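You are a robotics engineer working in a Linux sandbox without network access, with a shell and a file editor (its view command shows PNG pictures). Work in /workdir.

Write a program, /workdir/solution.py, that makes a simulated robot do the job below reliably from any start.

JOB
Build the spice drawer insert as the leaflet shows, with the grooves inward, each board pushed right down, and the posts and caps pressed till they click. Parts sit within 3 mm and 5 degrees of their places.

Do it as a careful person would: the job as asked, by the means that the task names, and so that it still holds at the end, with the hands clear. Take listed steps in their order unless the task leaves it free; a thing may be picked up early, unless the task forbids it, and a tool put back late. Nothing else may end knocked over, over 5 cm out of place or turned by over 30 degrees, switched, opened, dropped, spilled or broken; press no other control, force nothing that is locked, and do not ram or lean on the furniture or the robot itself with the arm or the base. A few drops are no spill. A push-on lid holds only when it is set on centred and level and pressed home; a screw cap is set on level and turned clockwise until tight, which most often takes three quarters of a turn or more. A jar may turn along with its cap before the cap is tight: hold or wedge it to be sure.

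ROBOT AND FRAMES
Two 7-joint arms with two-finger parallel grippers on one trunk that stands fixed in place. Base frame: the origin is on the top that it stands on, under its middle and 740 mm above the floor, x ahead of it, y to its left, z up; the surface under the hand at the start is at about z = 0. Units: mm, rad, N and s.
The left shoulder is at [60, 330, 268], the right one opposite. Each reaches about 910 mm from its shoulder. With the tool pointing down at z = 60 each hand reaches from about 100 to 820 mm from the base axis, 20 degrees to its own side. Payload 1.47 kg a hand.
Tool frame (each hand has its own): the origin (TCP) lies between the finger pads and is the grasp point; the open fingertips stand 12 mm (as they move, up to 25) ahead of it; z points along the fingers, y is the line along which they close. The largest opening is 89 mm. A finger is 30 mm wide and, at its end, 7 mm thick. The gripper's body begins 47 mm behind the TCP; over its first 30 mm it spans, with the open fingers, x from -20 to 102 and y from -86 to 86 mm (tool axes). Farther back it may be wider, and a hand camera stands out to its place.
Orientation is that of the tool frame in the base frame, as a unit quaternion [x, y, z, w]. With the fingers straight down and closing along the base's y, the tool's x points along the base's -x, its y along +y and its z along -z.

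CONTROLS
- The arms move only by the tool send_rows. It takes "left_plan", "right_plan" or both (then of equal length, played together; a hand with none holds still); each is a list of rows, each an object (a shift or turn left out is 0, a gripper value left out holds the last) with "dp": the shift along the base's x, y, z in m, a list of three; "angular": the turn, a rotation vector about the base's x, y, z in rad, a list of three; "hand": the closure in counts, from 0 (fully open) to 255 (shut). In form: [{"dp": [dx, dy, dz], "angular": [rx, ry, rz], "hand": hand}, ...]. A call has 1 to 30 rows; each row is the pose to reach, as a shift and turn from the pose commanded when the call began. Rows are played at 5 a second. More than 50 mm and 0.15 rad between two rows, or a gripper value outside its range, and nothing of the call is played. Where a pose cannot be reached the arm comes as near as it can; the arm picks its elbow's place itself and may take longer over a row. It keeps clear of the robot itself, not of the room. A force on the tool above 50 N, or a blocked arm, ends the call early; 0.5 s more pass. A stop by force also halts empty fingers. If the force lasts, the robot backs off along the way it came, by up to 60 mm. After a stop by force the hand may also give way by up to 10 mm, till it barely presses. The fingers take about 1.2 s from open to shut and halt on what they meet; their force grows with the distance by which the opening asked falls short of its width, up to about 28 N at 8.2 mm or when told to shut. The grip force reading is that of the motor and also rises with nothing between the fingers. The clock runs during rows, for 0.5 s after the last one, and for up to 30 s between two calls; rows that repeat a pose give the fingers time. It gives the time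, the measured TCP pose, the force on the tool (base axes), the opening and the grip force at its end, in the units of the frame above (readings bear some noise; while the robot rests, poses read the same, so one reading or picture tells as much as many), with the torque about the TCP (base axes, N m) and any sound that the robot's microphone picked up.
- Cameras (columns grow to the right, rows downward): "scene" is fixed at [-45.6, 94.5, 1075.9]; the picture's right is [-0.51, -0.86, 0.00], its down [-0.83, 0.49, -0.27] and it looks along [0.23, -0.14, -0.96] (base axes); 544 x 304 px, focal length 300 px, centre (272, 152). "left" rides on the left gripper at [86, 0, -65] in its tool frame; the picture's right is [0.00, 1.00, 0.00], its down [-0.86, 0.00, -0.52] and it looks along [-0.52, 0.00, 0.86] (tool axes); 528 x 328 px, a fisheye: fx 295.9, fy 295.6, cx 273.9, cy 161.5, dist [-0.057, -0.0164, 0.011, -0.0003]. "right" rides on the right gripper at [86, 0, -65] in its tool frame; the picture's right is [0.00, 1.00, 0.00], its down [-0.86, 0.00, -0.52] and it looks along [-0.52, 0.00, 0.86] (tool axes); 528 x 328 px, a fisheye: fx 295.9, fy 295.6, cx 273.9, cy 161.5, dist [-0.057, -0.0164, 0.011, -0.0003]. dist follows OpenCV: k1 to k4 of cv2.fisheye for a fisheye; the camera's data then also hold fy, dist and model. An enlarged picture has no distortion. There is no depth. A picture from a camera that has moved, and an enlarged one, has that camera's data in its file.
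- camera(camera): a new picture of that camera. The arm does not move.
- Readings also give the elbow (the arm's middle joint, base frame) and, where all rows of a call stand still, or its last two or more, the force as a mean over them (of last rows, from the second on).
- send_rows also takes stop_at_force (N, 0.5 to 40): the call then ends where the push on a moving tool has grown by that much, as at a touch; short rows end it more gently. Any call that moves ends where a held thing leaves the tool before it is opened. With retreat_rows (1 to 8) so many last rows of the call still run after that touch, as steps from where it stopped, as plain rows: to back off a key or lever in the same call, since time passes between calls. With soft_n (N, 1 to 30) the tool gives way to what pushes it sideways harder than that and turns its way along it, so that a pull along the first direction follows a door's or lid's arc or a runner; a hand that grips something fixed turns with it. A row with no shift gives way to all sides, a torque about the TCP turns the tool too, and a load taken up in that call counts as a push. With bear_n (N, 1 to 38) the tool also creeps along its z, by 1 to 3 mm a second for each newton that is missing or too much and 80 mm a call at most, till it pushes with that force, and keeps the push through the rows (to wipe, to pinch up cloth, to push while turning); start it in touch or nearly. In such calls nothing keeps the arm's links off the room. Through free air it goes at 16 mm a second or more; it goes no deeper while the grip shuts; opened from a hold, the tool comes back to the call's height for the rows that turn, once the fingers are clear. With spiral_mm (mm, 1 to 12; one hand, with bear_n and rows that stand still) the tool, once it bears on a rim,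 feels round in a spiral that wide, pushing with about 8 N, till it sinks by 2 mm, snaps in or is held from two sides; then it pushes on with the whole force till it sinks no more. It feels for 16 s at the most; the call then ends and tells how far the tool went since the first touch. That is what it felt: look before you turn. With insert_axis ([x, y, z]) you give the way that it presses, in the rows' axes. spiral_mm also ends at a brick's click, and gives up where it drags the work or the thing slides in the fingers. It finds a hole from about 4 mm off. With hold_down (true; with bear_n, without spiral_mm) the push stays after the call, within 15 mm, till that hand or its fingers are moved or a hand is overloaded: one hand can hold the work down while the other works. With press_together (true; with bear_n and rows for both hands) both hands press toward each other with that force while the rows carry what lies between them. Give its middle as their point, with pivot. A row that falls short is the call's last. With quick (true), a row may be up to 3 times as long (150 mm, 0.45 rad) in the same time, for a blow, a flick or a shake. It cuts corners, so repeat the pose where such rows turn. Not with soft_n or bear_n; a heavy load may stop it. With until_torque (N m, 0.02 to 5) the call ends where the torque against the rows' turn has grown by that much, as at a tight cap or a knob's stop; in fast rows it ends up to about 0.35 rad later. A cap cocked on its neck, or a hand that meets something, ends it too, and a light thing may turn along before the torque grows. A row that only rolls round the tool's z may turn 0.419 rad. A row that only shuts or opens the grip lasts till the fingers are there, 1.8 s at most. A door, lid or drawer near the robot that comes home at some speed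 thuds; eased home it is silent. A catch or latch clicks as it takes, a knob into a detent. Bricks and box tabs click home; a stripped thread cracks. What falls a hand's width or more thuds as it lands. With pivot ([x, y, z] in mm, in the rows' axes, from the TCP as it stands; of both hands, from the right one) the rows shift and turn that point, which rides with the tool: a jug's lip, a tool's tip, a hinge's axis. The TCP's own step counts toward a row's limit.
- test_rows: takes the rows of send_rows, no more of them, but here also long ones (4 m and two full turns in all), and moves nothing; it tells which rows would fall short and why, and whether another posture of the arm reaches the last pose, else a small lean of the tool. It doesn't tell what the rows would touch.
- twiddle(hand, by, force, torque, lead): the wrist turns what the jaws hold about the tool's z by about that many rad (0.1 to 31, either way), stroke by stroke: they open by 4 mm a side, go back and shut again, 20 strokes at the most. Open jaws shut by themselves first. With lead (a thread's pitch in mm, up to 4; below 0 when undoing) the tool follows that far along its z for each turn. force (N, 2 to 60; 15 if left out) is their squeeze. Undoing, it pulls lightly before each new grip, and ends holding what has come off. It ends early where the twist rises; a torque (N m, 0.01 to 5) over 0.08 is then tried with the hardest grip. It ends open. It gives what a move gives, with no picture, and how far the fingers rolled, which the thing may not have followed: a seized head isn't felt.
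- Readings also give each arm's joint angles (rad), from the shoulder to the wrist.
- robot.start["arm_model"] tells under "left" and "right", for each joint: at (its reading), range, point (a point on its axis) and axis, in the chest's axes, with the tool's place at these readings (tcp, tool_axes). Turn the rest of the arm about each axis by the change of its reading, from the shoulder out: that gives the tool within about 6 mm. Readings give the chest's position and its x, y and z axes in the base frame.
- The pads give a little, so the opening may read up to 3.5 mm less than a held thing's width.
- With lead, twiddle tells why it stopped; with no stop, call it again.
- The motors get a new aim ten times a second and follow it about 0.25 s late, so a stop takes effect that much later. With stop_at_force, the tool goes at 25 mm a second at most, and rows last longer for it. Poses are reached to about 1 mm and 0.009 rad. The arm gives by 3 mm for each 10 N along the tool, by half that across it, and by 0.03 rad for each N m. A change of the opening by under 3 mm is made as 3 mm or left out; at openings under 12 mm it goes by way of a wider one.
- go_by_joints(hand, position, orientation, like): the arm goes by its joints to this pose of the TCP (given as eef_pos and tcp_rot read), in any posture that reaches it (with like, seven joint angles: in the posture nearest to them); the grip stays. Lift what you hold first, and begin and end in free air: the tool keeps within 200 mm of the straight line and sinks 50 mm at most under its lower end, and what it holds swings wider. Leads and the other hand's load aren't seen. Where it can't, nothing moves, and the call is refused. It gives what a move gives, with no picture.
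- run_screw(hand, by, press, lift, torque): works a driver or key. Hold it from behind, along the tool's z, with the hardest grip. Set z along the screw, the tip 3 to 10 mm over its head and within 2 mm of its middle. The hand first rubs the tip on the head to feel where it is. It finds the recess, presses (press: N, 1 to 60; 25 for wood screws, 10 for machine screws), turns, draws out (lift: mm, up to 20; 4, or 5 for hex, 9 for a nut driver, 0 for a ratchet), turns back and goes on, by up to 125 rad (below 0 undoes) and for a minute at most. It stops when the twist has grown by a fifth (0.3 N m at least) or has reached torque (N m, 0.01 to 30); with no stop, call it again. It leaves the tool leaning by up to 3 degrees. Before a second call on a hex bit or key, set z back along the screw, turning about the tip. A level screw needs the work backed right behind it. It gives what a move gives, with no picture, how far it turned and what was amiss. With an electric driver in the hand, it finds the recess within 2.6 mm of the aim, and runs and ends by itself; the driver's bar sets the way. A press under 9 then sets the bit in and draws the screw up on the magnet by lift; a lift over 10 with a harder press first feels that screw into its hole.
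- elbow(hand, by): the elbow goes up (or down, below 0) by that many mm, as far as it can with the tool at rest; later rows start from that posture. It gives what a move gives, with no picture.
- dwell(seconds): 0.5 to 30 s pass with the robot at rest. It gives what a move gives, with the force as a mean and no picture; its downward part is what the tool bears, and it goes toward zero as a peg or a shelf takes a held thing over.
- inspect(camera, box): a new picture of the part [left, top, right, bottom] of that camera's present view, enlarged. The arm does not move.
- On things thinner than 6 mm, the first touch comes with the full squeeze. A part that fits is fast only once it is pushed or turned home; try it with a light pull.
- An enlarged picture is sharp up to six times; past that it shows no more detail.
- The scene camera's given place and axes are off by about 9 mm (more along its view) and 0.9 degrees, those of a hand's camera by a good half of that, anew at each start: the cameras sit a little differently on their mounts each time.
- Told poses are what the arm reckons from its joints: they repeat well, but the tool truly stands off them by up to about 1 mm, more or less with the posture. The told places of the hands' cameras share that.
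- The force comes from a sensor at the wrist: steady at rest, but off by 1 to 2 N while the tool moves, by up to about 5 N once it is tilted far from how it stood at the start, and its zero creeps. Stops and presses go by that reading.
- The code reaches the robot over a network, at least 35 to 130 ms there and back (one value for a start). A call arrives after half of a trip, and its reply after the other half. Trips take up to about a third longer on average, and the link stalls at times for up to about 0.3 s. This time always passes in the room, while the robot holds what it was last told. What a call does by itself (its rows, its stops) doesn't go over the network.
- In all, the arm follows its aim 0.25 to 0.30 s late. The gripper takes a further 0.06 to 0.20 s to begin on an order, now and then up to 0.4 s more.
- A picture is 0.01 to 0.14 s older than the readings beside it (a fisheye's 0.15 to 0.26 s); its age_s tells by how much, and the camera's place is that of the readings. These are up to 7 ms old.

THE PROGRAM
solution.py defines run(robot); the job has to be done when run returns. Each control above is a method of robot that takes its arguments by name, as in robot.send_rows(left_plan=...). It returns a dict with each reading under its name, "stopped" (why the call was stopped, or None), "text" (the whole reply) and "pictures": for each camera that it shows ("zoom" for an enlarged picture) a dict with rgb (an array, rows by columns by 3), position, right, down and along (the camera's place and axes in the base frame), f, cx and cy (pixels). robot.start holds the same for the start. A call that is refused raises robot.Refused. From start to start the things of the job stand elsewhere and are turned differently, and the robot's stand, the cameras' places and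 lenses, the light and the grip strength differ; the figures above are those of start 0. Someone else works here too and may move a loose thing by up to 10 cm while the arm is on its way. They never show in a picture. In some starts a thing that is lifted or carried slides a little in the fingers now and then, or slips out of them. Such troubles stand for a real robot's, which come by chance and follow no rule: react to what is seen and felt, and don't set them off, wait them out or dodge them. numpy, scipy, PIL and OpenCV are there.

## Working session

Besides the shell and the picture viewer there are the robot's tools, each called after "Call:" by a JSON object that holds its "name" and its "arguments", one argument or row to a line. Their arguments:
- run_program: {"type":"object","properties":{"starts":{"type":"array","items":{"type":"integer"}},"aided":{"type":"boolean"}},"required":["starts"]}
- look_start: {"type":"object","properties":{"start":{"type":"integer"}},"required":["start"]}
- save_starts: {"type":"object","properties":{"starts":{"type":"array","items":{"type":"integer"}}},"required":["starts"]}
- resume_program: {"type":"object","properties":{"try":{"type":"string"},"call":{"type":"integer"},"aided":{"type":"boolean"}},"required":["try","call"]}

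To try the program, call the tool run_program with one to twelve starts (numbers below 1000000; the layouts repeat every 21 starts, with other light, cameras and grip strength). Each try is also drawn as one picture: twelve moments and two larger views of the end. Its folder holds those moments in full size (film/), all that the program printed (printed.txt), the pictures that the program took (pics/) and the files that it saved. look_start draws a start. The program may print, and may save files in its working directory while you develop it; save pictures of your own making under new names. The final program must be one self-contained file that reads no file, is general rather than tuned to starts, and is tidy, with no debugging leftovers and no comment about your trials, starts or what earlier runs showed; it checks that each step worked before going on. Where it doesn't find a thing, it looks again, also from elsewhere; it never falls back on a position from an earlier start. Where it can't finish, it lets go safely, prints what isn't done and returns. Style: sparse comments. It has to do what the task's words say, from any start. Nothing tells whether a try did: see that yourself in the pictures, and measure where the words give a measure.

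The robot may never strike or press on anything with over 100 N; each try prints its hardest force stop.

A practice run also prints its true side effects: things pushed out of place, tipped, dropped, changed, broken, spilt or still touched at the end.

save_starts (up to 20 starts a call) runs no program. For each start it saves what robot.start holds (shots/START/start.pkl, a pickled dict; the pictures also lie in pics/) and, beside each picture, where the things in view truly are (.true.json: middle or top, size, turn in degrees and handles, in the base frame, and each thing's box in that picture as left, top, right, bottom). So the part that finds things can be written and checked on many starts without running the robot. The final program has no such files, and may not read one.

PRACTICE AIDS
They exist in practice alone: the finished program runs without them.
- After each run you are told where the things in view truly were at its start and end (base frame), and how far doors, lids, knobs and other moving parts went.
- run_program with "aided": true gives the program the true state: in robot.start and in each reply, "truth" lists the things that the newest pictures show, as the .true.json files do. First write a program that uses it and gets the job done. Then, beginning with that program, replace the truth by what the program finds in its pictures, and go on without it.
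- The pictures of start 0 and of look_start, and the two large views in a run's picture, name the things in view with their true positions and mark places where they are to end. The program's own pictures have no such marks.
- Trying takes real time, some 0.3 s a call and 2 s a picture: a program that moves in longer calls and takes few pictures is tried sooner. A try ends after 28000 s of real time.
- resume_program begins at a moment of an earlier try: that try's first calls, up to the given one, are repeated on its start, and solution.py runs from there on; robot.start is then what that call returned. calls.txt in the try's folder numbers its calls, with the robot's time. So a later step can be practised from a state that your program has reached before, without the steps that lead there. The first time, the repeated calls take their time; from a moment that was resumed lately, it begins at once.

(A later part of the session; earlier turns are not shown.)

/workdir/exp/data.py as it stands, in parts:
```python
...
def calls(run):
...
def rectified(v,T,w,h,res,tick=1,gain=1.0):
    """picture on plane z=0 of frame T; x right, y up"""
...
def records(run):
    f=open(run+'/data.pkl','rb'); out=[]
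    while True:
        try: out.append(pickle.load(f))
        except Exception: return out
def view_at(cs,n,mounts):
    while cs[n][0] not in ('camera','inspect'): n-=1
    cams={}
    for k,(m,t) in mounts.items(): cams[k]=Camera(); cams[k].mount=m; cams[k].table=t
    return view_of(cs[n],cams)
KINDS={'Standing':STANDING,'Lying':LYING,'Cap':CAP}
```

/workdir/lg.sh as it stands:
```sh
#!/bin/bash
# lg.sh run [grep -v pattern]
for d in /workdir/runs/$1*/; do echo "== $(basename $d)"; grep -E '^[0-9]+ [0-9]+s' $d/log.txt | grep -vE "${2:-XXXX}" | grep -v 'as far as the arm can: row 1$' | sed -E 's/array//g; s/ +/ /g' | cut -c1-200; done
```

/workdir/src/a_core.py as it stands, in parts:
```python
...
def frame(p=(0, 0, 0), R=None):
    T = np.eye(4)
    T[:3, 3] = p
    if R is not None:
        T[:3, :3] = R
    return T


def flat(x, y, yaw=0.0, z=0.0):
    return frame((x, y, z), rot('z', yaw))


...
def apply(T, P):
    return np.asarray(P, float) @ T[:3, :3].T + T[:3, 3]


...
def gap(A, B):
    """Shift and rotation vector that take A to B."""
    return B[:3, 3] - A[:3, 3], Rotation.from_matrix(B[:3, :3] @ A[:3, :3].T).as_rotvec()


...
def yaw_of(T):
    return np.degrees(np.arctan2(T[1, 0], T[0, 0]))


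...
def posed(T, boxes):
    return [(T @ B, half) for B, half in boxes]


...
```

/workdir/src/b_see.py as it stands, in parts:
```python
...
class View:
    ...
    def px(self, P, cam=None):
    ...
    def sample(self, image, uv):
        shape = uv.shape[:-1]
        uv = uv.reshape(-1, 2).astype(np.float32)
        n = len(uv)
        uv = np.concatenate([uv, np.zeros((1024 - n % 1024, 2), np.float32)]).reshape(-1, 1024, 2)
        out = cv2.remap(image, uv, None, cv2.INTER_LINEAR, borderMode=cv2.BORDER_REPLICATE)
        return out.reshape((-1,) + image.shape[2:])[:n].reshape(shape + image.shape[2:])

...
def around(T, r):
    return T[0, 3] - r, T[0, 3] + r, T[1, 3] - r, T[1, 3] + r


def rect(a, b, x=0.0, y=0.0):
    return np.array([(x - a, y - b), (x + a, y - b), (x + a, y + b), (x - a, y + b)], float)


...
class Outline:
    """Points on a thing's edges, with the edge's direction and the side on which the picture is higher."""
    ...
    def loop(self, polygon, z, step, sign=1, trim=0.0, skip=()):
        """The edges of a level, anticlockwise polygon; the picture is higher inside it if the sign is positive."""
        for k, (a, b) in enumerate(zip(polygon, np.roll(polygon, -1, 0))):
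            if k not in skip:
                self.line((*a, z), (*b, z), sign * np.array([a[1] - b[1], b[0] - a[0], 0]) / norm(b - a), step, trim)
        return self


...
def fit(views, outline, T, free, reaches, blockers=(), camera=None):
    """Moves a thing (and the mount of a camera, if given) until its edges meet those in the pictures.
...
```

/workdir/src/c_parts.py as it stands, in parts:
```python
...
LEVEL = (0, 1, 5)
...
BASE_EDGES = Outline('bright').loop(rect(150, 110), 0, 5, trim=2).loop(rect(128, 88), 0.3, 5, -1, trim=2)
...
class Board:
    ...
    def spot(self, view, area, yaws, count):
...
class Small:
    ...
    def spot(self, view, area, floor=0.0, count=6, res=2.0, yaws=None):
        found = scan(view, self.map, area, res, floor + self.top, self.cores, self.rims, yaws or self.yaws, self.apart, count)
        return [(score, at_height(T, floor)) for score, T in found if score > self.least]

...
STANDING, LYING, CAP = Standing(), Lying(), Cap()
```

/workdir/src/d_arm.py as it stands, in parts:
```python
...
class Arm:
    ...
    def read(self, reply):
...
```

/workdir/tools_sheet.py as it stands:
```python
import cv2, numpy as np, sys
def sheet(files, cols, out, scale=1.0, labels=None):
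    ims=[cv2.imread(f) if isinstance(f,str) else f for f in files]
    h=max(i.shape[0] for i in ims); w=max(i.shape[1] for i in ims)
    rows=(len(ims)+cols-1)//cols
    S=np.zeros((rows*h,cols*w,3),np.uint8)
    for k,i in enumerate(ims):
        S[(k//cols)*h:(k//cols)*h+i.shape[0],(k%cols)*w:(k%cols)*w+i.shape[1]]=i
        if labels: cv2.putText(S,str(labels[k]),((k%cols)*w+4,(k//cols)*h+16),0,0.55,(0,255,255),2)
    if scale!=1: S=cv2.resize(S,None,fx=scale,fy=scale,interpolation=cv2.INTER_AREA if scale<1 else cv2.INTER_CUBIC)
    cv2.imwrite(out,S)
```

```bash
cd /workdir && cat src/f_job.py
```

```text
# ---------------------------------------------------------------- the bench

OPEN = 89
POSTURE = (0, -0.4, 0, 2.0, 0, 1.5, -1.57)
SURVEY = {'right': [((310, -180, 440), -90, 24), ((335, 75, 370), -90, 24), ((300, -445, 350), -90, 24),
                    ((440, -510, 400), -100, 8), ((140, -590, 400), -160, 24)],
          'left': [((150, 160, 420), 70, 24), ((440, 190, 420), 90, 24)]}
CALIBRATION = {'right': [((70, -90, 300), -60, 30), ((-60, -10, 290), -25, 0), ((0, 130, 300), -90, 0),
                         ((0, 80, 230), -100, 35), ((110, 0, 260), -175, 0), ((60, 20, 210), -100, 35)],
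               'left': [((-40, 110, 300), 20, 20), ((0, 60, 240), 90, 35), ((-20, 130, 300), -90, 0),
                        ((90, 20, 280), 170, 10)]}


class Bench:
    """Knows where things are, and moves the hands among them."""

    def __init__(self, robot):
        self.arms = self.left, self.right = Arm(robot, 'left'), Arm(robot, 'right')
        self.ground = ground_heights(self.arms)
        self.base, self.loose, self.fitted = None, [], []

    def boxes(self):
        boxes = [b for thing in self.loose for b in posed(thing.pose, thing.kind.body)]
        return boxes + [b for thing in self.fitted for b in posed(self.base @ thing.pose, thing.kind.body)]

    def relief(self):
        return Relief(self.ground, self.boxes() + ([] if self.base is None else posed(self.base, BASE_BODY)))

    def go(self, arm, T, hand=None):
        """Takes a hand, with what it holds, over everything to the pose."""
        self.park(self.arms[arm is self.left])
        self.travel(arm, T, hand)

    def travel(self, arm, T, hand=None):
        path = self.way(arm, T, hand, self.relief())
        if path is None:
            raise Trouble('there is no clear way')
        arm.parked = False
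        arm.follow(path, hand=hand)
        arm.lift_elbow()

    def way(self, arm, T, hand, relief, then=()):
        """A path to the pose that is clear and that the arm can follow, and follow on from, or None."""
        A, opening = arm.aim, max(arm.width, hand or 0)
        load = skin(posed(arm.load.pose, arm.load.kind.body), 6) if arm.load else np.zeros((0, 3))
        wide = [at_height(arm.outward(Q, 340), max(Q[2, 3], 200)) for Q in (A, T)]
        for via, delay in (([], 0), (wide, 0), ([], 0.3), (wide, 0.4)):
            poses = [Q for a, b in zip([A] + via, via + [T]) for Q in arm.swing(a, b, delay)]
            path = relief.over(poses, [np.r_[arm.points(Q, opening), apply(Q, load)] for Q in poses])
            if path:
                verdict = arm.reaches(path[:-1:len(path) // 26 + 1] + [T, *then], hand)
                if verdict is not None:
                    return path if verdict else None
        return None

    def park(self, arm):
        if not arm.parked:
            self.travel(arm, frame((290, 510 * arm.side, 330), wrist(130 * arm.side)))
            arm.parked = True

    def reachable(self, arm, T, opening, relief):
        inward = (arm.shoulder - T[:3, 3]) * (1, 1, 0)
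        then = T, moved(T, *(3 * inward / norm(inward)))
        return self.way(arm, moved(T, dz=60), None if arm.load else opening, relief, then) is not None

    def wake(self):
        for arm in self.arms:
            x, y, _ = arm.pose[:3, 3]
            arm.follow([frame((min(x, 380), y, 370), arm.pose[:3, :3])], 45, hand=OPEN)
        for arm in self.arms:
            arm.jump(frame((330, 330 * arm.side, 350), wrist(90 * arm.side)), POSTURE)

    def visit(self, arm, T, relief):
        """Takes the open hand to the pose if it can be there."""
        possible = arm.strain(T) + relief.crowding(arm.points(T, OPEN)) < np.inf and self.way(arm, T, OPEN, relief)
        if possible:
            self.travel(arm, T, OPEN)
        return bool(possible)

    def tour(self, arm, poses):
        """Pictures from those of the poses that the arm can take."""
        views, relief = [], self.relief()
        self.park(self.arms[arm is self.left])
        for T in poses:
            if self.visit(arm, T, relief):
                views.append(arm.look())
            else:
                log('skipped view', T[:3, 3], relief.crowding(arm.points(T, OPEN)))
        return views

    def survey(self, turn=0):
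        return [view for arm in (self.left, self.right) for view in self.tour(
            arm, [eye_pose(eye, yaw + turn, lean) for eye, yaw, lean in SURVEY[arm.name]])]

    def get_to_know(self):
        """Finds the base, learns how the cameras sit, maps the table and finds the parts."""
        views = self.survey()
        self.base = next((T for T in map(spot_base, views[2:]) if T is not None), None)
        if self.base is None:
            raise Lost('the base was not found')
        self.ground = ground_heights(self.arms, views, self.base)
        self.note(views, ())
        for arm in (self.left, self.right):
            poses = [eye_pose(self.base[:3, 3] + offset, yaw, lean) for offset, yaw, lean in CALIBRATION[arm.name]]
            more = self.tour(arm, poses)
            base, share = fit(more, BASE_EDGES, self.base, (0, 1, 2, 5), (14, 11, 8, 5, 3, 2, 1.2, 1.2), camera=arm.camera)
            log('cal', arm.name, len(more), base[:3, 3], round(yaw_of(base), 2), round(share, 2), arm.camera.mount)
            if share < 0.7:
                raise Lost('the base did not show clearly')
            self.base = base
        self.ground = ground_heights(self.arms, views, self.base)
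        self.note(views, (LYING, STANDING, CAP))

    def floor(self, kind, T):
        """The height of what a post or cap rests on there."""
        if within(self.base, T[:3, 3], 150, 110):
            return self.base[2, 3]
        x, y = np.round((T[:2, 3] - ROOM[::2]) / 2).astype(int)
        return 2.0 if kind is STANDING and self.ground[y - 8:y + 9, x - 8:x + 9].max() > 0 else 0.0

    def note(self, views, kinds):
        """Lists the loose parts anew."""
        found = []
        for view in views:
            x, y, _ = view.eye
            area = max(x - 260, TABLE[0]), min(x + 260, TABLE[1]), max(y - 240, TABLE[2]), min(y + 240, TABLE[3])
            if kinds and view.eye[2] < 390:
                found += [(2.0, thing) for thing in spot_boards(view, area)]
            for kind in kinds:
                found += [(score - norm(T[:2, 3] - (x, y)) / 1000, Thing(kind, at_height(T, self.floor(kind, T))))
                          for score, T in kind.spot(view, area)]
        self.loose = []
        for _, thing in sorted(found, key=lambda f: -f[0]):
            x, y = thing.pose[:2, 3]
            taken = [other.pose for other in self.loose] + [self.base @ other.pose for other in self.fitted]
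            if self.ground[round((y - ROOM[2]) / 2), round((x - ROOM[0]) / 2)] <= 20 and all(
                    norm(T[:2, 3] - (x, y)) > 22 for T in taken):
                self.loose.append(thing)

    def track(self, arm, view):
        """Measures the base anew; tells whether it shows where it was."""
        blockers = self.boxes() + (posed(view.tool @ arm.load.pose, arm.load.kind.body) if arm.load else [])
        base, share = fit([view], BASE_EDGES, self.base, LEVEL, (4, 2, 1.2, 1), blockers)
        log('track', gap(self.base, base)[0], round(yaw_of(base) - yaw_of(self.base), 2), round(share, 2))
        if share > 0.6:
            self.base = base
        return share > 0.6

    def examine(self, arm, kind, T):
        """The pose of a part that is expected about there, or None."""
        view = arm.look()
        if kind in BOARDS:
            return kind.measure(view, T)
        zoom = arm.zoom(view, kind.corners(T, 8))
        if zoom is None:
            return None
        turns = tuple(yaw_of(T) + np.arange(-12, 13, 4)) if kind is not CAP else (yaw_of(T),)
        starts = [Q for _, Q in kind.spot(zoom, around(T, 65), T[2, 3], 1, 1.0, turns) if norm(gap(T, Q)[0]) < 12]
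        seen = next((Q for Q in (kind.measure(zoom, Q) for Q in starts + [T]) if Q is not None), None)
        log('examine', kind.name, len(starts), None if seen is None else (gap(T, seen)[0], round(wrap(yaw_of(seen) - yaw_of(T)), 1)), data=(kind.__class__.__name__, T, seen))
        return seen


# ---------------------------------------------------------------- the job

POST_SEATS = [flat(x, y, 0, -11) for x, y in SOCKETS]
CAP_SEATS = [flat(x, y, 0, 55) for x, y in SOCKETS]
BOARD_SEATS = ([(LONG_SIDE, flat(0, y, 180 * (y > 0), 55)) for y in (95, -95)]
               + [(SHORT_SIDE, flat(x, 0, 90 * np.sign(x), 55)) for x in (135, -135)]
               + [(LONG_DIVIDER, flat(0, y, 0, 50)) for y in (31, -31)]
               + [(SHORT_DIVIDER, flat(x, 0, 90, 50)) for x in (0, 65, -65)])

Choice = collections.namedtuple('Choice', 'cost tool part tag')


class Job(Bench):

    def ranked(self, arm, relief, items, grip, opening):
        """The items, (cost, pose of the part, tag), at which the hand fits, the cheapest first."""
        choices = [Choice(cost + arm.strain(T @ grip), T @ grip, T, tag) for cost, T, tag in items]
        choices = [c._replace(cost=c.cost + relief.crowding(arm.points(c.tool, opening))) for c in choices if c.cost < np.inf]
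        return sorted((c for c in choices if c.cost < np.inf), key=lambda c: c.cost)

    def plan(self, arm, things, targets):
        """The thing and the grasp with which it is best taken to one of the targets, or None."""
        relief, kind, checked = self.relief(), things[0].kind, []
        sources = [(0, thing.pose @ turn, thing) for thing in things for turn in kind.turns]
        options = [(grasp, self.ranked(arm, relief, sources, grasp.pose, grasp.opening)) for grasp in kind.grasps]
        options = [(grasp, picks, self.ranked(arm, relief, targets, grasp.pose, kind.width + 9)) for grasp, picks in options if picks]
        for _ in range(60):
            options = [option for option in options if option[1] and option[2]]
            if not options:
                break
            grasp, picks, places = min(options, key=lambda o: o[0].cost + o[1][0].cost + o[2][0].cost)
            for choices, opening in ((picks, grasp.opening), (places, kind.width + 9)):
                if not any(choices[0] is c for c in checked):
                    if not self.reachable(arm, choices[0].tool, opening, relief):
                        del choices[0]
                        break
                    checked.append(choices[0])
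            else:
                thing = picks[0].tag
                thing.pose = picks[0].part
                log('plan', arm.name, kind.name, _, np.round([grasp.cost, picks[0].cost, places[0].cost], 1), np.round(picks[0].tool[:2, 3]), np.round(wrist_angles(picks[0].tool)), np.round(wrist_angles(places[0].tool)))
                return thing, grasp
        return None

    def pick(self, arm, things, targets):
        """Lifts one of the things so that it can be brought to one of the targets; False if that is not possible."""
        self.park(self.arms[arm is self.left])
        for _ in range(4):
            choice = self.plan(arm, things, targets)
            if choice is None:
                return False
            thing, grasp = choice
            kind = thing.kind
            T = thing.pose @ grasp.pose
            yaw, lean = wrist_angles(T)
            if kind is not LYING or lean > 0 or not self.visit(arm, view_pose(thing.pose[:3, 3], 190, yaw, 10), self.relief()):
                self.go(arm, moved(T, dz=105 if kind in BOARDS else 70), OPEN)
            expected, seen = thing.pose, self.examine(arm, kind, thing.pose)
            if seen is None:
                raise Lost(f'a {kind.name} is not where it was')
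            thing.pose = seen
            if near(seen, expected, 8, 12):
                break
        else:
            raise Lost(f'a {kind.name} does not show clearly')
        T = thing.pose @ grasp.pose
        arm.open_to(grasp.opening)
        if not near(arm.aim, T, 120, 15):
            self.travel(arm, moved(T, dz=70))
        arm.follow([moved(T, dz=42)])
        arm.follow([T], 5, stop_at_force=6)
        if not near(arm.pose, T, 3, 2):
            raise Lost(f'the fingers met something on the way to a {kind.name}')
        off = inv(arm.pose) @ T
        arm.shut()
        log('grip', kind.name, arm.width, off[:3, 3], arm.force)
        if not -4.5 < arm.width - kind.width < 1.5:
            raise Lost(f'the fingers did not close on a {kind.name}')
        self.loose.remove(thing)
        arm.load = Thing(kind, frame(off[:3, 3] * (1, 0, 1)) @ inv(grasp.pose))
        arm.follow([moved(arm.aim, dz=30)], 8)
        return True

    def bring(self, arm, targets, height):
        """Carries the load to a height above the target that suits best, and gives that target's tag."""
        relief, opening = self.relief(), arm.load.kind.width + 9
        for choice in self.ranked(arm, relief, targets, inv(arm.load.pose), opening)[:24]:
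            if self.reachable(arm, choice.tool, opening, relief):
                self.go(arm, moved(choice.tool, dz=height))
                return choice.tag
        raise Trouble(f'the {arm.load.kind.name} cannot be brought to its place')

    def seats(self, kind, seat):
        return [(0, self.base @ seat @ turn, seat @ turn) for turn in kind.turns]

    def align(self, arm, seat, height):
        """Brings the load to a height above its seat, going by what the camera shows; gives the tool's final goal."""
        for _ in range(4):
            view = arm.look()
            if not self.track(arm, view):
                raise Lost('the base is not where it was')
            load = arm.load
            if load.kind in BOARDS:
                T, share = fit([view], load.kind.edges, view.tool @ load.pose, (0, 1, 2, 4, 5), (4, 2, 1, 0.6))
                log('in hand', *gap(load.pose, inv(view.tool) @ T) * np.array([[1], [1000]]), round(share, 2), data=(load.kind.name, load.pose))
                if share > 0.6:
                    load.pose = inv(view.tool) @ T
            goal = self.base @ seat @ inv(load.pose)
            d, w = gap(arm.pose, moved(goal, dz=height))
            log('align', d, 1000 * w)
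            if np.abs(d).max() > 3:
                arm.follow([moved(goal, dz=height)], 15)
                continue
            step = np.r_[d, w] * (np.abs(np.r_[d, w]) > (0.75, 0.75, 3, 0.007, 0.007, 0.0055))
            if not step.any():
                break
            arm.send([nudged(arm.aim, step)])
        return moved(arm.aim, dz=goal[2, 3] - arm.pose[2, 3])

    def lower(self, arm, goal, force):
        """Goes down toward the goal until something resists; gives the height that is left."""
        arm.follow([moved(goal, dz=-2)], 5, stop_at_force=force)
        log('lower', round(arm.pose[2, 3] - goal[2, 3], 1), arm.force, arm.torque, 'snap' in arm.text)
        return arm.pose[2, 3] - goal[2, 3]

    def press(self, arm, force, lowest):
        """Presses down in steps up to the force; tells whether that clicked."""
        for _ in range(12):
            if 'snap' in arm.text or arm.force[2] > force - 2 or arm.pose[2, 3] < lowest:
                break
            arm.send([moved(arm.aim, dz=-float(np.clip((force - arm.force[2]) / 4, 1.2, 2.2)))])
            log('press', round(arm.pose[2, 3], 1), arm.force, 'snap' in arm.text)
        return 'snap' in arm.text

    def release(self, arm, rise=70):
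        if arm.force[2] > 8:
            arm.send([moved(arm.aim, dz=(arm.force[2] - 4) / 5)])
        width, arm.load = arm.load.kind.width, None
        arm.open_to(width + 9)
        arm.follow([moved(arm.aim, dz=rise)], 14)

    def stand_post(self):
        """Lifts a lying post and stands it on the base's cork, or lays it there if the hand cannot turn it up."""
        spots = [self.base @ flat(x, y, yaw) for x, y in ((0, 0), (50, 0), (-50, 0)) for yaw in range(0, 360, 30)]
        posts = [thing for thing in self.loose if thing.kind is LYING]
        standing = [(0, T @ LYING.upright, Thing(STANDING, T)) for T in spots]
        lying = [(20, T, Thing(LYING, T)) for T in spots[:12]]
        for arm, targets in itertools.product(self.arms, (standing + lying,)):
            if posts and self.pick(arm, posts, targets):
                break
        else:
            raise Lost('no post can be taken')
        post = self.bring(arm, targets, 20)
        goal = post.pose @ (LYING.upright if post.kind is STANDING else np.eye(4)) @ inv(arm.load.pose)
        arm.follow([moved(goal, dz=8)], 10)
        self.lower(arm, moved(goal, dz=-4), 2.5)
        self.release(arm)
        self.loose.append(post)

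    def fit_post(self, seat):
        arm = self.right
        while not any(thing.kind is STANDING for thing in self.loose):
            self.stand_post()
        if not self.pick(arm, [thing for thing in self.loose if thing.kind is STANDING], self.seats(STANDING, seat)):
            raise Trouble('a socket is out of reach')
        seat = self.bring(arm, self.seats(STANDING, seat), 70)
        goal = self.align(arm, seat, 15)
        if self.lower(arm, goal, 4) > 8:
            arm.send([arm.aim] * 3, bear_n=12, spiral_mm=5, insert_axis=[0, 0, -1])
            log('spiral', arm.text.split('\n')[-1])
        clicked = self.press(arm, 44, goal[2, 3] - 12)
        self.release(arm)
        arm.open_to(OPEN)
        seen = self.examine(arm, STANDING, self.base @ seat)
        log('post', clicked, seen is not None)
        self.fitted.append(Thing(STANDING, seat))

    def fit_board(self, kind, seat):
        arm = self.right
        boards = [thing for thing in self.loose if thing.kind is kind]
        if not boards or not self.pick(arm, boards, self.seats(kind, seat)):
            raise Lost(f'no {kind.name} can be taken')
        seat = self.bring(arm, self.seats(kind, seat), 90)
        goal = self.align(arm, seat, 60)
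        if self.lower(arm, goal, 5) > 3:
            raise Trouble('board stuck')
        self.press(arm, 14, goal[2, 3] - 3)
        self.release(arm)
        self.fitted.append(Thing(kind, seat))
        view = arm.look()
        T, share = fit([view], kind.edges, self.base @ seat, (0, 1, 2, 4, 5), (3, 1.5, 1))
        log('board', kind.name, *gap(self.base @ seat, T) * np.array([[1], [1000]]), round(share, 2))

    def fit_cap(self, seat):
        arm = self.right
        caps = [thing for thing in self.loose if thing.kind is CAP]
        if not caps or not self.pick(arm, caps, self.seats(CAP, seat)):
            raise Lost('no cap can be taken')
        seat = self.bring(arm, self.seats(CAP, seat), 45)
        goal = self.align(arm, seat, 12)
        if self.lower(arm, goal, 4) > 6.5:
            arm.send([arm.aim] * 3, bear_n=12, spiral_mm=5, insert_axis=[0, 0, -1])
            log('spiral', arm.text.split('\n')[-1])
        clicked = self.press(arm, 44, goal[2, 3] - 3)
        self.release(arm)
        arm.open_to(OPEN)
        seen = self.examine(arm, CAP, self.base @ seat)
        log('cap', clicked, seen is not None)
        self.fitted.append(Thing(CAP, seat))

    def make_room(self):
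        """Slides the base a little where a corner lies too close to the arm's column."""
        arm, relief = self.right, Relief(self.ground, self.boxes())
        rim = skin([box((-150, -110, 6), (150, 110, 6))], 5)
        rim = rim[~within(np.eye(4), rim, 149, 109)]

        def worth(T):
            room = norm(apply(T, np.c_[SOCKETS, np.zeros(4)])[:, :2] - arm.shoulder[:2]).min()
            return min(room, 160) - 0.1 * norm(gap(self.base, T)[0]) - 0.3 * abs(wrap(yaw_of(T) - yaw_of(self.base)))

        poses = [moved(self.base @ flat(0, 0, yaw), dx, dy) for yaw in range(-18, 19, 3)
                 for dx in range(-44, 45, 4) for dy in range(-44, 45, 4) if np.hypot(dx, dy) <= 44]
        for T in sorted(poses, key=worth, reverse=True):
            if worth(T) < worth(self.base) + 10:
                return
            if relief.depth(apply(T, rim), 6) < 0 and relief.depth(apply(T, rim * (1, 1, 2)), 12) < 0 and all(
                    relief.depth(apply(blend(self.base, T, t), rim), 2) < 0 for t in (0.5, 0.75)):
                break
        log('slide', round(worth(self.base)), round(worth(T)), gap(self.base, T))
        hands = [frame(self.base[:3, 3] + (0, 0, tip_reach(OPEN)), wrist(yaw)) for yaw in range(-180, 180, 30)]
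        relief = self.relief()
        hand = min(hands, key=lambda H: sum(arm.strain(Q) + relief.crowding(arm.points(moved(Q, dz=3), OPEN)) for Q in (H, T @ inv(self.base) @ H)))
        self.go(arm, moved(hand, dz=12), OPEN)
        self.lower(arm, moved(hand, dz=-3), 3)
        arm.send([arm.aim] * 3, bear_n=20)
        arm.follow([T @ inv(self.base) @ arm.aim], 4, 0.03, bear_n=20)
        arm.follow([moved(arm.aim, dz=30)], 8)
        view, = self.tour(arm, [view_pose(T[:3, 3], 330, -100, 24)])
        self.base = at_height(spot_base(view), self.base[2, 3])
        self.base = fit([view], BASE_EDGES, self.base, LEVEL, (8, 5, 3))[0]
        self.track(arm, view)
        log('slid', gap(T, self.base), round(worth(self.base)))

    def build(self):
        self.wake()
        log('pole', self.right.robot.test_rows(**self.right.rows([frame((200, 0, 350), wrist(-90)), frame((-30, 20, 350), wrist(-90))]))['text'])
        self.get_to_know()
        log('loose', sorted(collections.Counter(t.kind.name + t.kind.__class__.__name__[0] for t in self.loose).items()))
        self.make_room()
        for seat in POST_SEATS:
            self.fit_post(seat)
        for kind, seat in BOARD_SEATS:
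            self.fit_board(kind, seat)
        for seat in CAP_SEATS:
            self.fit_cap(seat)
        for arm in self.arms:
            self.park(arm)


def run(robot):
    job = Job(robot)
    try:
        job.build()
    except Trouble as why:
        print('not done:', why)
        log('TROUBLE', why)
```

```bash
cd /workdir && ./lg.sh 022; cat exp/devwrap.py; cat exp/data.py; cat tmp/b3.py; ls runs/022*
```

```text
== 022_start0
5 6s pole right hand would fall short: row 2 (row 2: the arm would meet the robot's body; short by 52.0 mm and 0.0 rad; no clear posture reaches the last pose from here)
67 70s cal left 4 [ 326.73 -196.97 11.07] 87.1 1.0 [ 0.43 0.45 7.17 -4.68 -2.16 -6.97]
100 101s cal right 6 [ 327.25 -197.96 11.16] 87.12 1.0 [ 8.46 -2.46 -0.23 11.36 0.26 -7.71]
100 101s loose [('capC', 4), ('long dividerB', 2), ('long sideB', 2), ('postL', 3), ('postS', 1), ('short dividerB', 3), ('short sideB', 2)]
102 101s plan right post 0 [0. 0.5 0. ] [320. 189.] [-90. -0.] [-93. -0.]
107 125s examine post 1 (([0.52, 0.12, 0. ]), 0.2)
111 132s grip post 22.0 [ 0.69 -0.21 -0.73] [0.2 0. 0.2]
117 137s track [0.54 0.24 0. ] -0.0 0.99
117 137s align [ 0.47 -0.32 -54.82] [-0.49 1.85 -3.61]
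120 140s track [ 0.65 -0.37 0. ] 0.02 0.94
120 140s align [ 0.93 -0.51 -0.13] [-0.3 2.22 -3.51]
123 142s track [-0.06 0.27 0. ] -0.05 0.99
123 142s align [-0.68 -0.58 0.28] [-0.48 2.31 -4.03]
124 143s lower 12.3 [-0.2 -0.2 -0.3] [0. 0.01 0. ] False
125 146s STOP stopped in row 3 (right hand): it sank and bears again, or is held from two sides; the commanded pose is now the measured one
125 146s heard: snap
125 146s spiral stopped in row 3 (right hand): it sank and bears again, or is held from two sides; the commanded pose is now the measured one
131 152s examine post 1 (([-1.4 , -2.25, -0. ]), 0.6)
131 152s post True True
135 157s plan left post 0 [0. 0.7 0. ] [505. 194.] [100. -30.] [117. 60.]
141 162s examine post 1 (([-0.19, 2.58, 0. ]), 0.9)
147 171s grip post 22.0 [0.32 0.25 0.04] [-0.3 0.9 -0.3]
153 180s lower 5.8 [-0.7 -1.4 -1.1] [-0.12 -0.19 0.2 ] False
160 190s plan right post 0 [1.2 0.5 0.7] [ 329. -246.] [-153. -15.] [177. -15.]
165 195s examine post 1 None
165 195s TROUBLE a post is not where it was
165 195s real 282 s, cpu 25 s
== 022_start15
5 9s pole right hand would fall short: row 2 (row 2: the arm would meet the robot's body; short by 50.0 mm and 0.0 rad; no clear posture reaches the last pose from here)
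56 62s skipped view [ 220. -146.2 247.4] 0
61 66s cal left 3 [ 244.61 -191.62 11.03] 85.96 1.0 [ 1.32 -0.31 -4.63 1.82 3.6 -9.89]
96 102s cal right 6 [ 244.03 -189.39 10.48] 86.15 0.99 [1.65 1.62 2.88 3.22 8.45 1.3 ]
96 102s loose [('capC', 4), ('long dividerB', 2), ('long sideB', 2), ('postL', 4), ('postS', 1), ('short dividerB', 3), ('short sideB', 2)]
96 102s slide 81 135 (([32., 28., 0.]), ([0. , 0. , 0.21]))
99 126s lower 4.3 [-0.1 0.2 0.9] [0.04 0.04 0. ] False
102 131s STOP stopped in row 3 (right hand): the held thing left the tool; the commanded pose is now the measured one
102 131s TROUBLE the part slipped out of the fingers
102 131s real 184 s, cpu 23 s


# ---- dev wrapper
import pickle as _pk, time as _tm
np.set_printoptions(precision=2, suppress=True, linewidth=220, legacy='1.25')
class _Rec:
    def __init__(s, robot):
        s._r=robot; s.start=robot.start; s.Refused=robot.Refused; s._f=open('calls.pkl','wb'); s._n=0; s._t=0
        s._log=open('log.txt','w'); s._d=open('data.pkl','wb'); s._truth=None
        _pk.dump(('start',{},s._pack(robot.start)),s._f)
    def _pack(s,r):
        r=dict(r); r['pictures']={k:dict(p,rgb=cv2.imencode('.png',p['rgb'])[1]) for k,p in (r.get('pictures') or {}).items()}
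        return r
    def __getattr__(s,name):
        fn=getattr(s._r,name)
        def call(**kw):
            s._n+=1
            try: r=fn(**kw)
            except s.Refused as e:
                _pk.dump((name,kw,str(e)),s._f); s._f.flush(); log('refused',name,e); raise
            s._t=r.get('t',s._t)
            if r.get('stopped') and 'as much as was asked' not in r['stopped']: log('STOP',r['stopped'])
            for l in r['text'].split('\n'):
                if name!='test_rows' and ('heard' in l or 'leant' in l or 'out of reach' in l): log('   ',l)
            _pk.dump((name,kw,s._pack(r)),s._f); s._f.flush()
            return r
        return call
def log(*a,data=None):
    print(REC._n,'%.0fs'%REC._t,*a,file=REC._log,flush=True)
    if data is not None: _pk.dump((REC._n,a[0],data,{k:(c.mount.copy(),c.table) for k,c in _CAMS.items()}),REC._d); REC._d.flush()
_CAMS={}
_init=Arm.__init__
def _arm_init(self,robot,name): _init(self,robot,name); _CAMS[name]=self.camera
Arm.__init__=_arm_init
_run=run
def run(robot):
    global REC
    REC=_Rec(robot); t=_tm.time(); c=_tm.process_time()
    try: _run(REC)
    finally: log('real %.0f s, cpu %.0f s'%(_tm.time()-t,_tm.process_time()-c))
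import sys,glob,pickle,time,os
sys.path.insert(0,'/workdir')
for _f in sorted(glob.glob('/workdir/src/*.py')): exec(compile(open(_f).read(),_f,'exec'))
from tools_sheet import sheet
np.set_printoptions(precision=2, suppress=True, linewidth=220)
def calls(run):
    f=open(run+'/calls.pkl','rb'); out=[]
    while True:
        try: c=pickle.load(f)
        except Exception: return out
        if isinstance(c[2],dict):
            if 'left_grip_width' in c[2]: last=c[2]
            else: c[2].update({k:v for k,v in last.items() if k.startswith(('left_','right_'))})
        out.append(c)
def pic(p): return dict(p,rgb=cv2.imdecode(p['rgb'],1))
def view_of(c,cams):
    n,kw,r=c; cam=kw['camera']; p=r['pictures'].get('zoom') or r['pictures'][cam]
    v=View(pic(p),cams[cam],r[cam+'_grip_width']); v.name=cam; v.truth=r.get('truth'); return v
TAGS='Rcal0 Rcal1 Rcal2 Rcal3 Rcal4 Rlong Rshort Rcap0 Rcap1 Lpost0 Lpost1 Lcal0 Lcal1 Lcal2'.split()
def survey(i):
    cs=calls(f'/workdir/runs/01{2 if i<10 else 3}_start{i}'); out={}; k=-1; cams={'left':Camera(),'right':Camera()}
    for c in cs:
        if c[0]=='camera': k+=1; out[TAGS[k]]=view_of(c,cams); out[TAGS[k]].zooms=[]
        if c[0]=='inspect': out[TAGS[k]].zooms.append(view_of(c,cams))
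    return out
def truth(V,name):
    out={}
    for v in V.values():
        for t in v.truth:
            if t['name']==name: out[tuple(t['centre'])]=t
    return list(out.values())
def ortho(v,x0,x1,y0,y1,res,z=0,image=None):
    X,Y=np.meshgrid(np.arange(x1,x0,-res),np.arange(y1,y0,-res),indexing='ij')
    P=np.stack([X,Y,0*X+z],-1); uv=v.px(P)
    return v.sample(v.rgb if image is None else image,uv),v.inside(uv)&~hidden(v.eye,P,v.blockers,2),P
def bgr(im): return np.ascontiguousarray(np.clip(im,0,255).astype(np.uint8)[...,::-1])
def draw(v,outline,T,scale=1,im=None,col=(0,0,255)):
    if im is None: im=cv2.resize(bgr(v.rgb),None,fx=scale,fy=scale,interpolation=cv2.INTER_CUBIC)
    for u in v.px(apply(T,outline.P)):
        if np.abs(u).max()<3000: cv2.circle(im,tuple(np.round(((u+.5)*scale-.5)*16).astype(int)),12,col,-1,cv2.LINE_AA,4)
    return im
def rectified(v,T,w,h,res,tick=1,gain=1.0):
    """picture on plane z=0 of frame T; x right, y up"""
    X,Y=np.meshgrid(np.arange(-w,w,res)+res/2,np.arange(h,-h,-res)-res/2)
    P=apply(T,np.stack([X,Y,0*X],-1)); im=bgr(v.sample(v.rgb,v.px(P))*gain)
    H,W=im.shape[:2]
    for k in range(-int(w),int(w)+1,tick):
        x=int(round((k+w)/res)); cv2.line(im,(x,H-1),(x,H-(14 if k%5==0 else 6)),(0,255,255) if k else (0,0,255),1)
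    for k in range(-int(h),int(h)+1,tick):
        y=int(round((h-k)/res)); cv2.line(im,(0,y),(14 if k%5==0 else 6,y),(0,255,255) if k else (0,0,255),1)
    return im
def profile(v,T,a,b,half=0.5,kind='bright',res=0.05):
    a,b=np.array(a,float),np.array(b,float); L=norm(b-a); u=(b-a)/L; n=np.cross(u,(0,0,1))
    s=np.arange(0,L,res); P=a+s[:,None,None]*u+np.linspace(-half,half,9)[:,None]*n
    y=v.sample(v[kind],v.px(apply(T,P))).mean(1); d=gaussian_filter1d(y,3,order=1)/res
    pk=[k for k in range(1,len(s)-1) if abs(d[k])>=abs(d[k-1]) and abs(d[k])>abs(d[k+1]) and abs(d[k])>0.15*np.abs(d).max()]
    return [(round(float((a+s[k]*u)@u),2),round(float(d[k]),2)) for k in pk]
def log(*a,**k): pass
def records(run):
    f=open(run+'/data.pkl','rb'); out=[]
    while True:
        try: out.append(pickle.load(f))
        except Exception: return out
def view_at(cs,n,mounts):
    while cs[n][0] not in ('camera','inspect'): n-=1
    cams={}
    for k,(m,t) in mounts.items(): cams[k]=Camera(); cams[k].mount=m; cams[k].table=t
    return view_of(cs[n],cams)
KINDS={'Standing':STANDING,'Lying':LYING,'Cap':CAP}
exec(open('/workdir/exp/data.py').read())
ims=[];lb=[]
for run in sys.argv[1:]:
    cs=calls(run)
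    for n,tag,d,m in records(run):
        if tag!='examine': continue
        k=KINDS[d[0]]; v=view_at(cs,n,m); T=d[2] if d[2] is not None else d[1]
        o=k.edges if k is not CAP else silhouette('shade',k.shape,apply(inv(T),v.eye))
        ims.append(cv2.resize(draw(v,o,T),(396,396),interpolation=cv2.INTER_AREA)); lb.append(f'{run[-7:]} {n} {d[2] is not None}')
sheet(ims[:16],4,'tmp/s.png',1,lb)
runs/022_start0:
calls.pkl
calls.txt
data.pkl
film
film.png
log.txt
pics
printed.txt
solution.py

runs/022_start15:
calls.pkl
calls.txt
data.pkl
film
film.png
log.txt
pics
printed.txt
solution.py
```

```bash
cd /workdir && python tmp/b3.py runs/022_start0; cat runs/022_start0/printed.txt | tail -40
```

```text
not done: a post is not where it was
```

View /workdir/tmp/s.png

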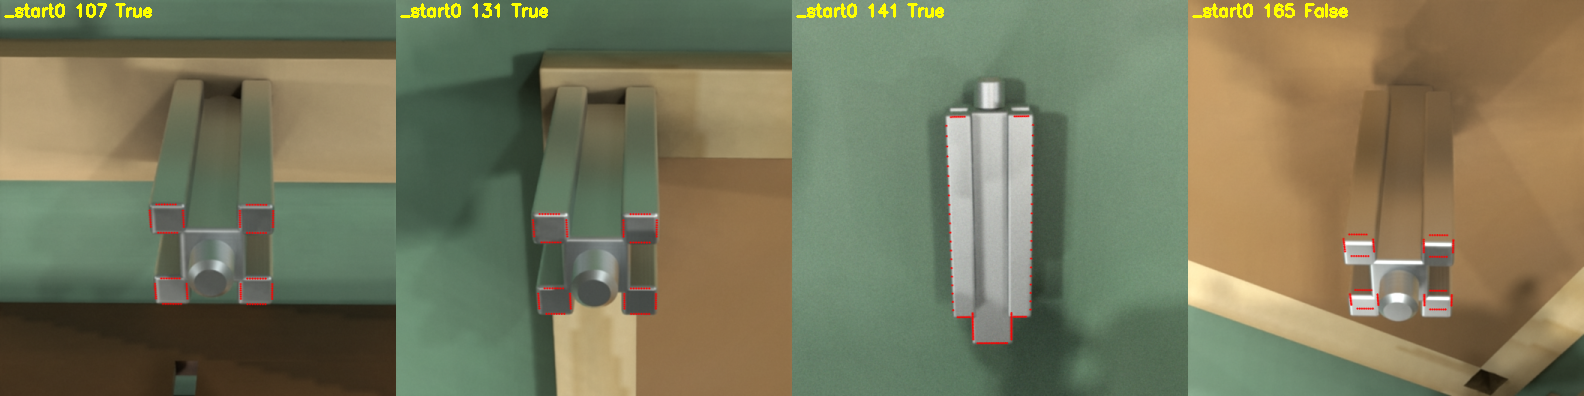

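```bash
cd /workdir && cat > tmp/c1.py <<'E'
exec(open('/workdir/exp/data.py').read())
run='runs/022_start0'; cs=calls(run)
ims=[];lb=[]
for n,tag,d,m in records(run):
    if tag!='examine' or n not in (107,131,165): continue
    k=KINDS[d[0]]; v=view_at(cs,n,m); T=d[1]
    turns = tuple(yaw_of(T) + np.arange(-12, 13, 4))
    st=k.spot(v, around(T, 65), T[2, 3], 1, 1.0, turns); print(n,[(s,gap(T,Q)) for s,Q in st])
    for Q in [q for _,q in st]+[T]:
        R,share=fit([v], k.edges, Q, LEVEL, (2.5, 1.5, 0.8, 0.6), posed(Q, k.body[2:])); print(gap(T,R),share)
    F=R@frame((0,0,66))
    ims.append(rectified(v,F,18,18,0.09)); lb.append(str(n))
    X,Y=np.meshgrid(np.arange(-18,18,.09),np.arange(18,-18,-.09)); P=apply(F,np.stack([X,Y,0*X],-1))
    s=v.sample(v['steel'],v.px(P)); ims.append(cv2.cvtColor(np.clip(s*60+80,0,255).astype(np.uint8),cv2.COLOR_GRAY2BGR)); lb.append('steel')
    print([ (t['name'],t.get('centre'),t.get('turn')) for t in cs[n-1][2].get('truth',[]) if 'post' in t['name'] or 'base' in t['name']] )
sheet(ims,4,'tmp/s.png',1,lb)
E
python tmp/c1.py
```

```text
107 [(0.9151780605316162, (array([1., 0., 0.]), array([0., 0., 0.])))]
(array([0.52, 0.12, 0.  ]), array([0., 0., 0.])) 0.75
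(array([0.48, 0.11, 0.  ]), array([0., 0., 0.])) 0.7372881355932204
[('insert base', [328.0, -197.0, 6.0], None), ('corner post', [59.0, 183.0, 11.0], None), ('post cap', [190.0, -614.0, 8.0], None), ('corner post', [190.0, 273.0, 11.0], None), ('post cap', [262.0, -566.0, 8.0], None), ('corner post', [320.0, 190.0, 39.0], None), ('post cap', [316.0, -585.0, 8.0], None)]
131 [(0.8884660005569458, (array([-1., -2., -0.]), array([ 0.,  0., -0.])))]
(array([-1.4 , -2.25, -0.  ]), array([0.  , 0.  , 0.01])) 0.6875
(array([-1.09, -2.26,  0.  ]), array([0., 0., 0.])) 0.6890756302521008
[('insert base', [328.0, -197.0, 6.0], None), ('corner post', [59.0, 183.0, 11.0], None), ('post cap', [190.0, -614.0, 8.0], None), ('corner post', [190.0, 273.0, 11.0], None), ('post cap', [262.0, -566.0, 8.0], None), ('corner post', [239.0, -58.0, 39.0], None), ('post cap', [316.0, -585.0, 8.0], None)]
165 [(0.771245539188385, (array([-1.,  0.,  0.]), array([ 0.  ,  0.  , -0.07])))]
(array([-2.15, -0.85,  0.  ]), array([ 0.  ,  0.  , -0.03])) 0.49166666666666664
(array([-2.14, -0.81,  0.  ]), array([ 0.  ,  0.  , -0.03])) 0.5
[('insert base', [328.0, -197.0, 6.0], None), ('corner post', [59.0, 183.0, 11.0], None), ('post cap', [190.0, -614.0, 8.0], None), ('corner post', [190.0, 273.0, 11.0], None), ('post cap', [262.0, -566.0, 8.0], None), ('corner post', [239.0, -58.0, 39.0], None), ('post cap', [316.0, -585.0, 8.0], None)]
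```

View /workdir/tmp/s.png

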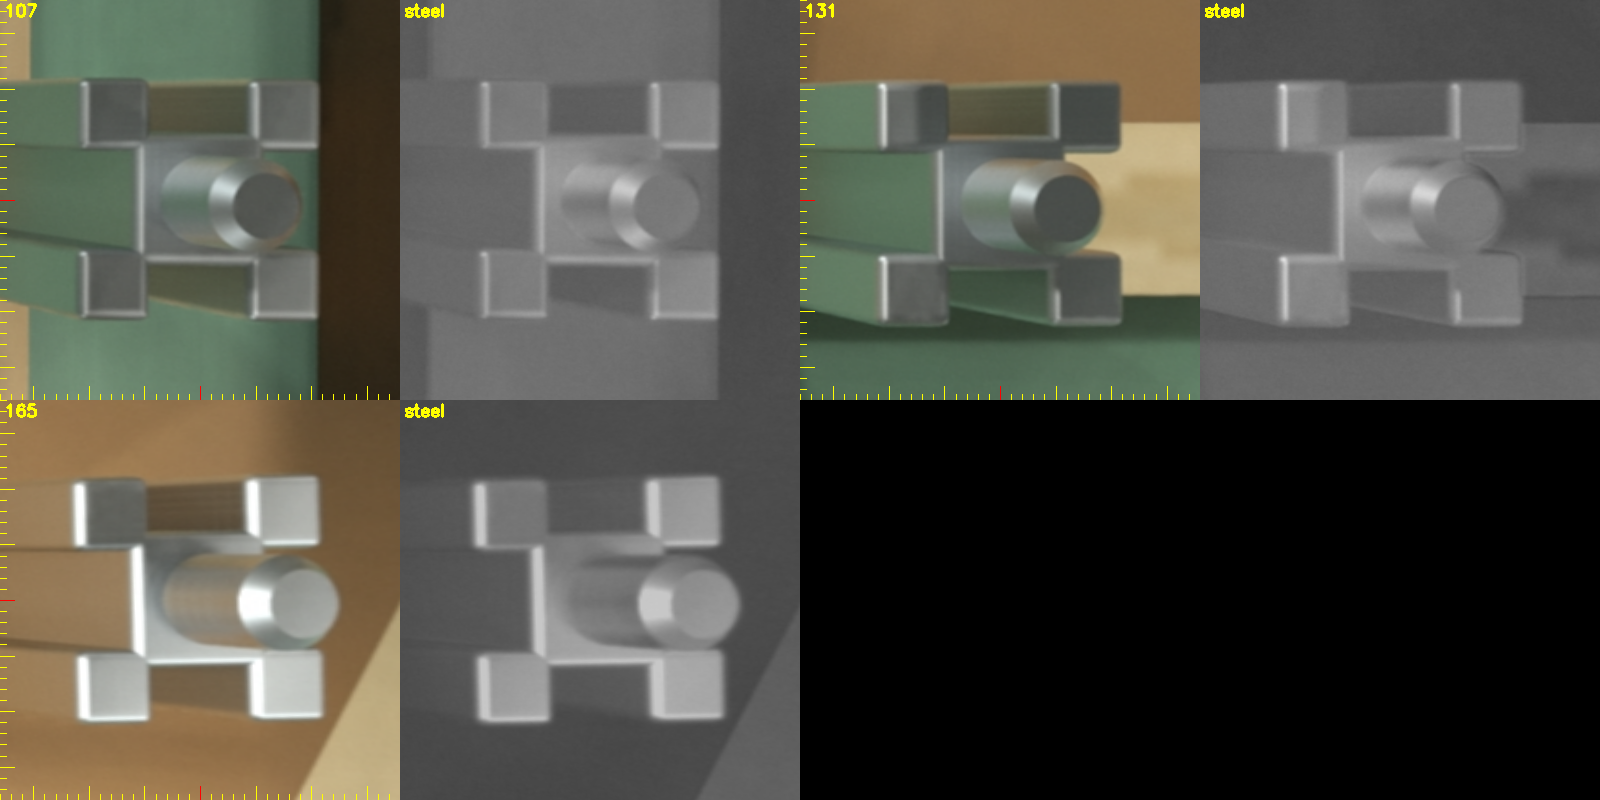

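```bash
cd /workdir && cat > tmp/c2.py <<'E'
exec(open('/workdir/exp/data.py').read())
run='runs/022_start0'; cs=calls(run); recs=records(run); m=recs[-1][3]
base=flat(327.25,-197.96,87.12,11.16)
for n,c in enumerate(cs):
    if c[0]=='camera' and n>66 and c[1]['camera']=='right':
        v=view_at(cs,n,m)
        B,sh=fit([v],BASE_EDGES,base,LEVEL,(4,2,1.2,1))
        print(n,v.eye,gap(base,B)[0],round(yaw_of(B),2),round(sh,2), 'socket',apply(B,(135,95,0)))
views=[view_at(cs,n,m) for n,c in enumerate(cs) if c[0]=='camera' and 66<n<=100]
outer=Outline('bright').loop(rect(150, 110), 0, 5, trim=2); cork=Outline('bright').loop(rect(128, 88), 0.3, 5, -1, trim=2)
for o in (outer,cork):
    B,sh=fit(views,o,base,(0,1,2,5),(3,2,1.2,1)); print(B[:3,3],sh)
    cam=views[0].camera; keep=cam.mount.copy()
    B,sh=fit(views,o,base,(0,1,2,5),(3,2,1.2,1),camera=cam); print(B[:3,3],sh,cam.mount); cam.mount=keep
for n,tag,d,mm in recs:
    if tag=='examine' and d[0]=='Standing':
        v=view_at(cs,n,mm); T=d[1]
        R,sh=fit([v],STANDING.edges,T,(0,1,2,5),(2.5,1.5,1,1),posed(T,STANDING.body[2:])); print(n,T[:3,3],R[:3,3],sh)
print([t for t in cs[131][2].get('truth',[]) or cs[130][2]['truth'] if t['name'] in('corner post','insert base')])
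for n in range(120,131): print(n,cs[n][0],cs[n][2]['right_eef_pos'],cs[n][2]['right_ft_force'],cs[n][2]['right_grip_width'])
E
python tmp/c2.py
```

```text
75 [ 402.4  -281.04  310.98] [-0.1  -0.21  0.  ] 87.12 1.0 socket [239.06 -58.56  11.16]
80 [ 268.39 -198.1   299.81] [0.02 0.09 0.  ] 87.13 1.0 socket [239.14 -58.29  11.16]
85 [335.67 -64.51 309.71] [0.08 0.01 0.  ] 87.08 1.0 socket [239.32 -58.29  11.16]
90 [ 335.46 -116.67  241.28] [-0.07  0.03  0.  ] 87.13 1.0 socket [239.06 -58.35  11.16]
95 [ 440.05 -205.64  270.25] [-0.01  0.01  0.  ] 87.14 1.0 socket [239.1  -58.38  11.16]
100 [ 394.75 -176.29  221.45] [0.06 0.03 0.  ] 87.14 1.0 socket [239.17 -58.35  11.16]
106 [328.57 277.1  197.51] [ 0.06 -0.57  0.  ] 86.9 0.59 socket [239.76 -58.58  11.16]
117 [251.66  29.43 194.84] [0.54 0.25 0.  ] 87.11 0.81 socket [239.72 -58.1   11.16]
120 [251.76  29.23 140.15] [ 1.09 -0.12  0.  ] 87.12 0.75 socket [240.23 -58.48  11.16]
123 [253.46  29.62 139.75] [1.01 0.15 0.  ] 87.09 0.8 socket [240.23 -58.16  11.16]
130 [250.86  28.24 197.95] [ 0.42 -0.6   0.  ] 87.27 0.9 socket [239.21 -59.19  11.16]
164 [ 422.62 -207.18  181.37] [-0.29 -0.73  0.  ] 87.39 0.92 socket [238.2  -59.51  11.16]
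[ 327.22 -197.92   11.26] 0.9812382739212008
[ 333.08 -211.09   25.29] 0.2084507042253521 [ 11.95  -0.13 -14.86   9.09   8.35 -11.01]
[ 327.17 -197.88   11.04] 0.966702470461869
[ 334.39 -204.93   24.01] 0.2235294117647059 [ 6.77 -2.61  0.75 11.29  4.73 -7.99]
107 [320.   188.91   2.  ] [320.39 187.83   0.25] 1.0
131 [240.37 -58.16   0.16] [239.2  -59.69   1.32] 0.9504132231404959
165 [ 325.85 -247.75   11.16] [ 325.57 -247.81   12.97] 0.8
[{'name': 'insert base', 'centre': [328.0, -197.0, 6.0], 'size': [300.0, 220.0, 12.0], 'yaw': -93.0, 'tilt': 0, 'foot_top_z': [0.0, 12.0]}, {'name': 'corner post', 'centre': [59.0, 183.0, 11.0], 'size': [22.0, 22.0, 75.0], 'yaw': 180.0, 'tilt': 90, 'foot_top_z': [0.0, 22.0]}, {'name': 'corner post', 'centre': [190.0, 273.0, 11.0], 'size': [22.0, 22.0, 75.0], 'yaw': -7.0, 'tilt': 90, 'foot_top_z': [0.0, 22.0]}, {'name': 'corner post', 'centre': [239.0, -58.0, 39.0], 'size': [22.0, 22.0, 75.0], 'yaw': -93.0, 'tilt': 0, 'foot_top_z': [1.0, 76.0]}]
120 camera [239.7, -58.0, 76.8] [-0.1, 0.0, -0.3] 22.0
121 send_rows [241.0, -57.4, 76.6] [-0.1, 0.0, -0.6] 22.0
122 dwell [240.9, -57.5, 76.5] [-0.1, 0.2, -0.5] 22.0
123 camera [240.9, -57.5, 76.5] [-0.1, 0.2, -0.5] 22.0
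124 send_rows [240.5, -57.7, 74.2] [-0.2, -0.2, -0.3] 22.0
125 send_rows [239.1, -58.9, 64.4] [0.0, -0.1, 0.7] 22.0
126 send_rows [239.1, -58.9, 64.3] [-0.1, -0.1, 0.0] 31.3
127 send_rows [238.7, -59.0, 134.7] [-0.1, -0.2, -0.2] 31.3
128 send_rows [238.7, -59.0, 134.4] [-0.2, -0.3, -0.1] 88.7
129 dwell [238.7, -59.0, 134.4] [-0.3, -0.2, -0.2] 88.7
130 camera [238.7, -59.0, 134.4] [-0.3, -0.2, -0.2] 88.7
```

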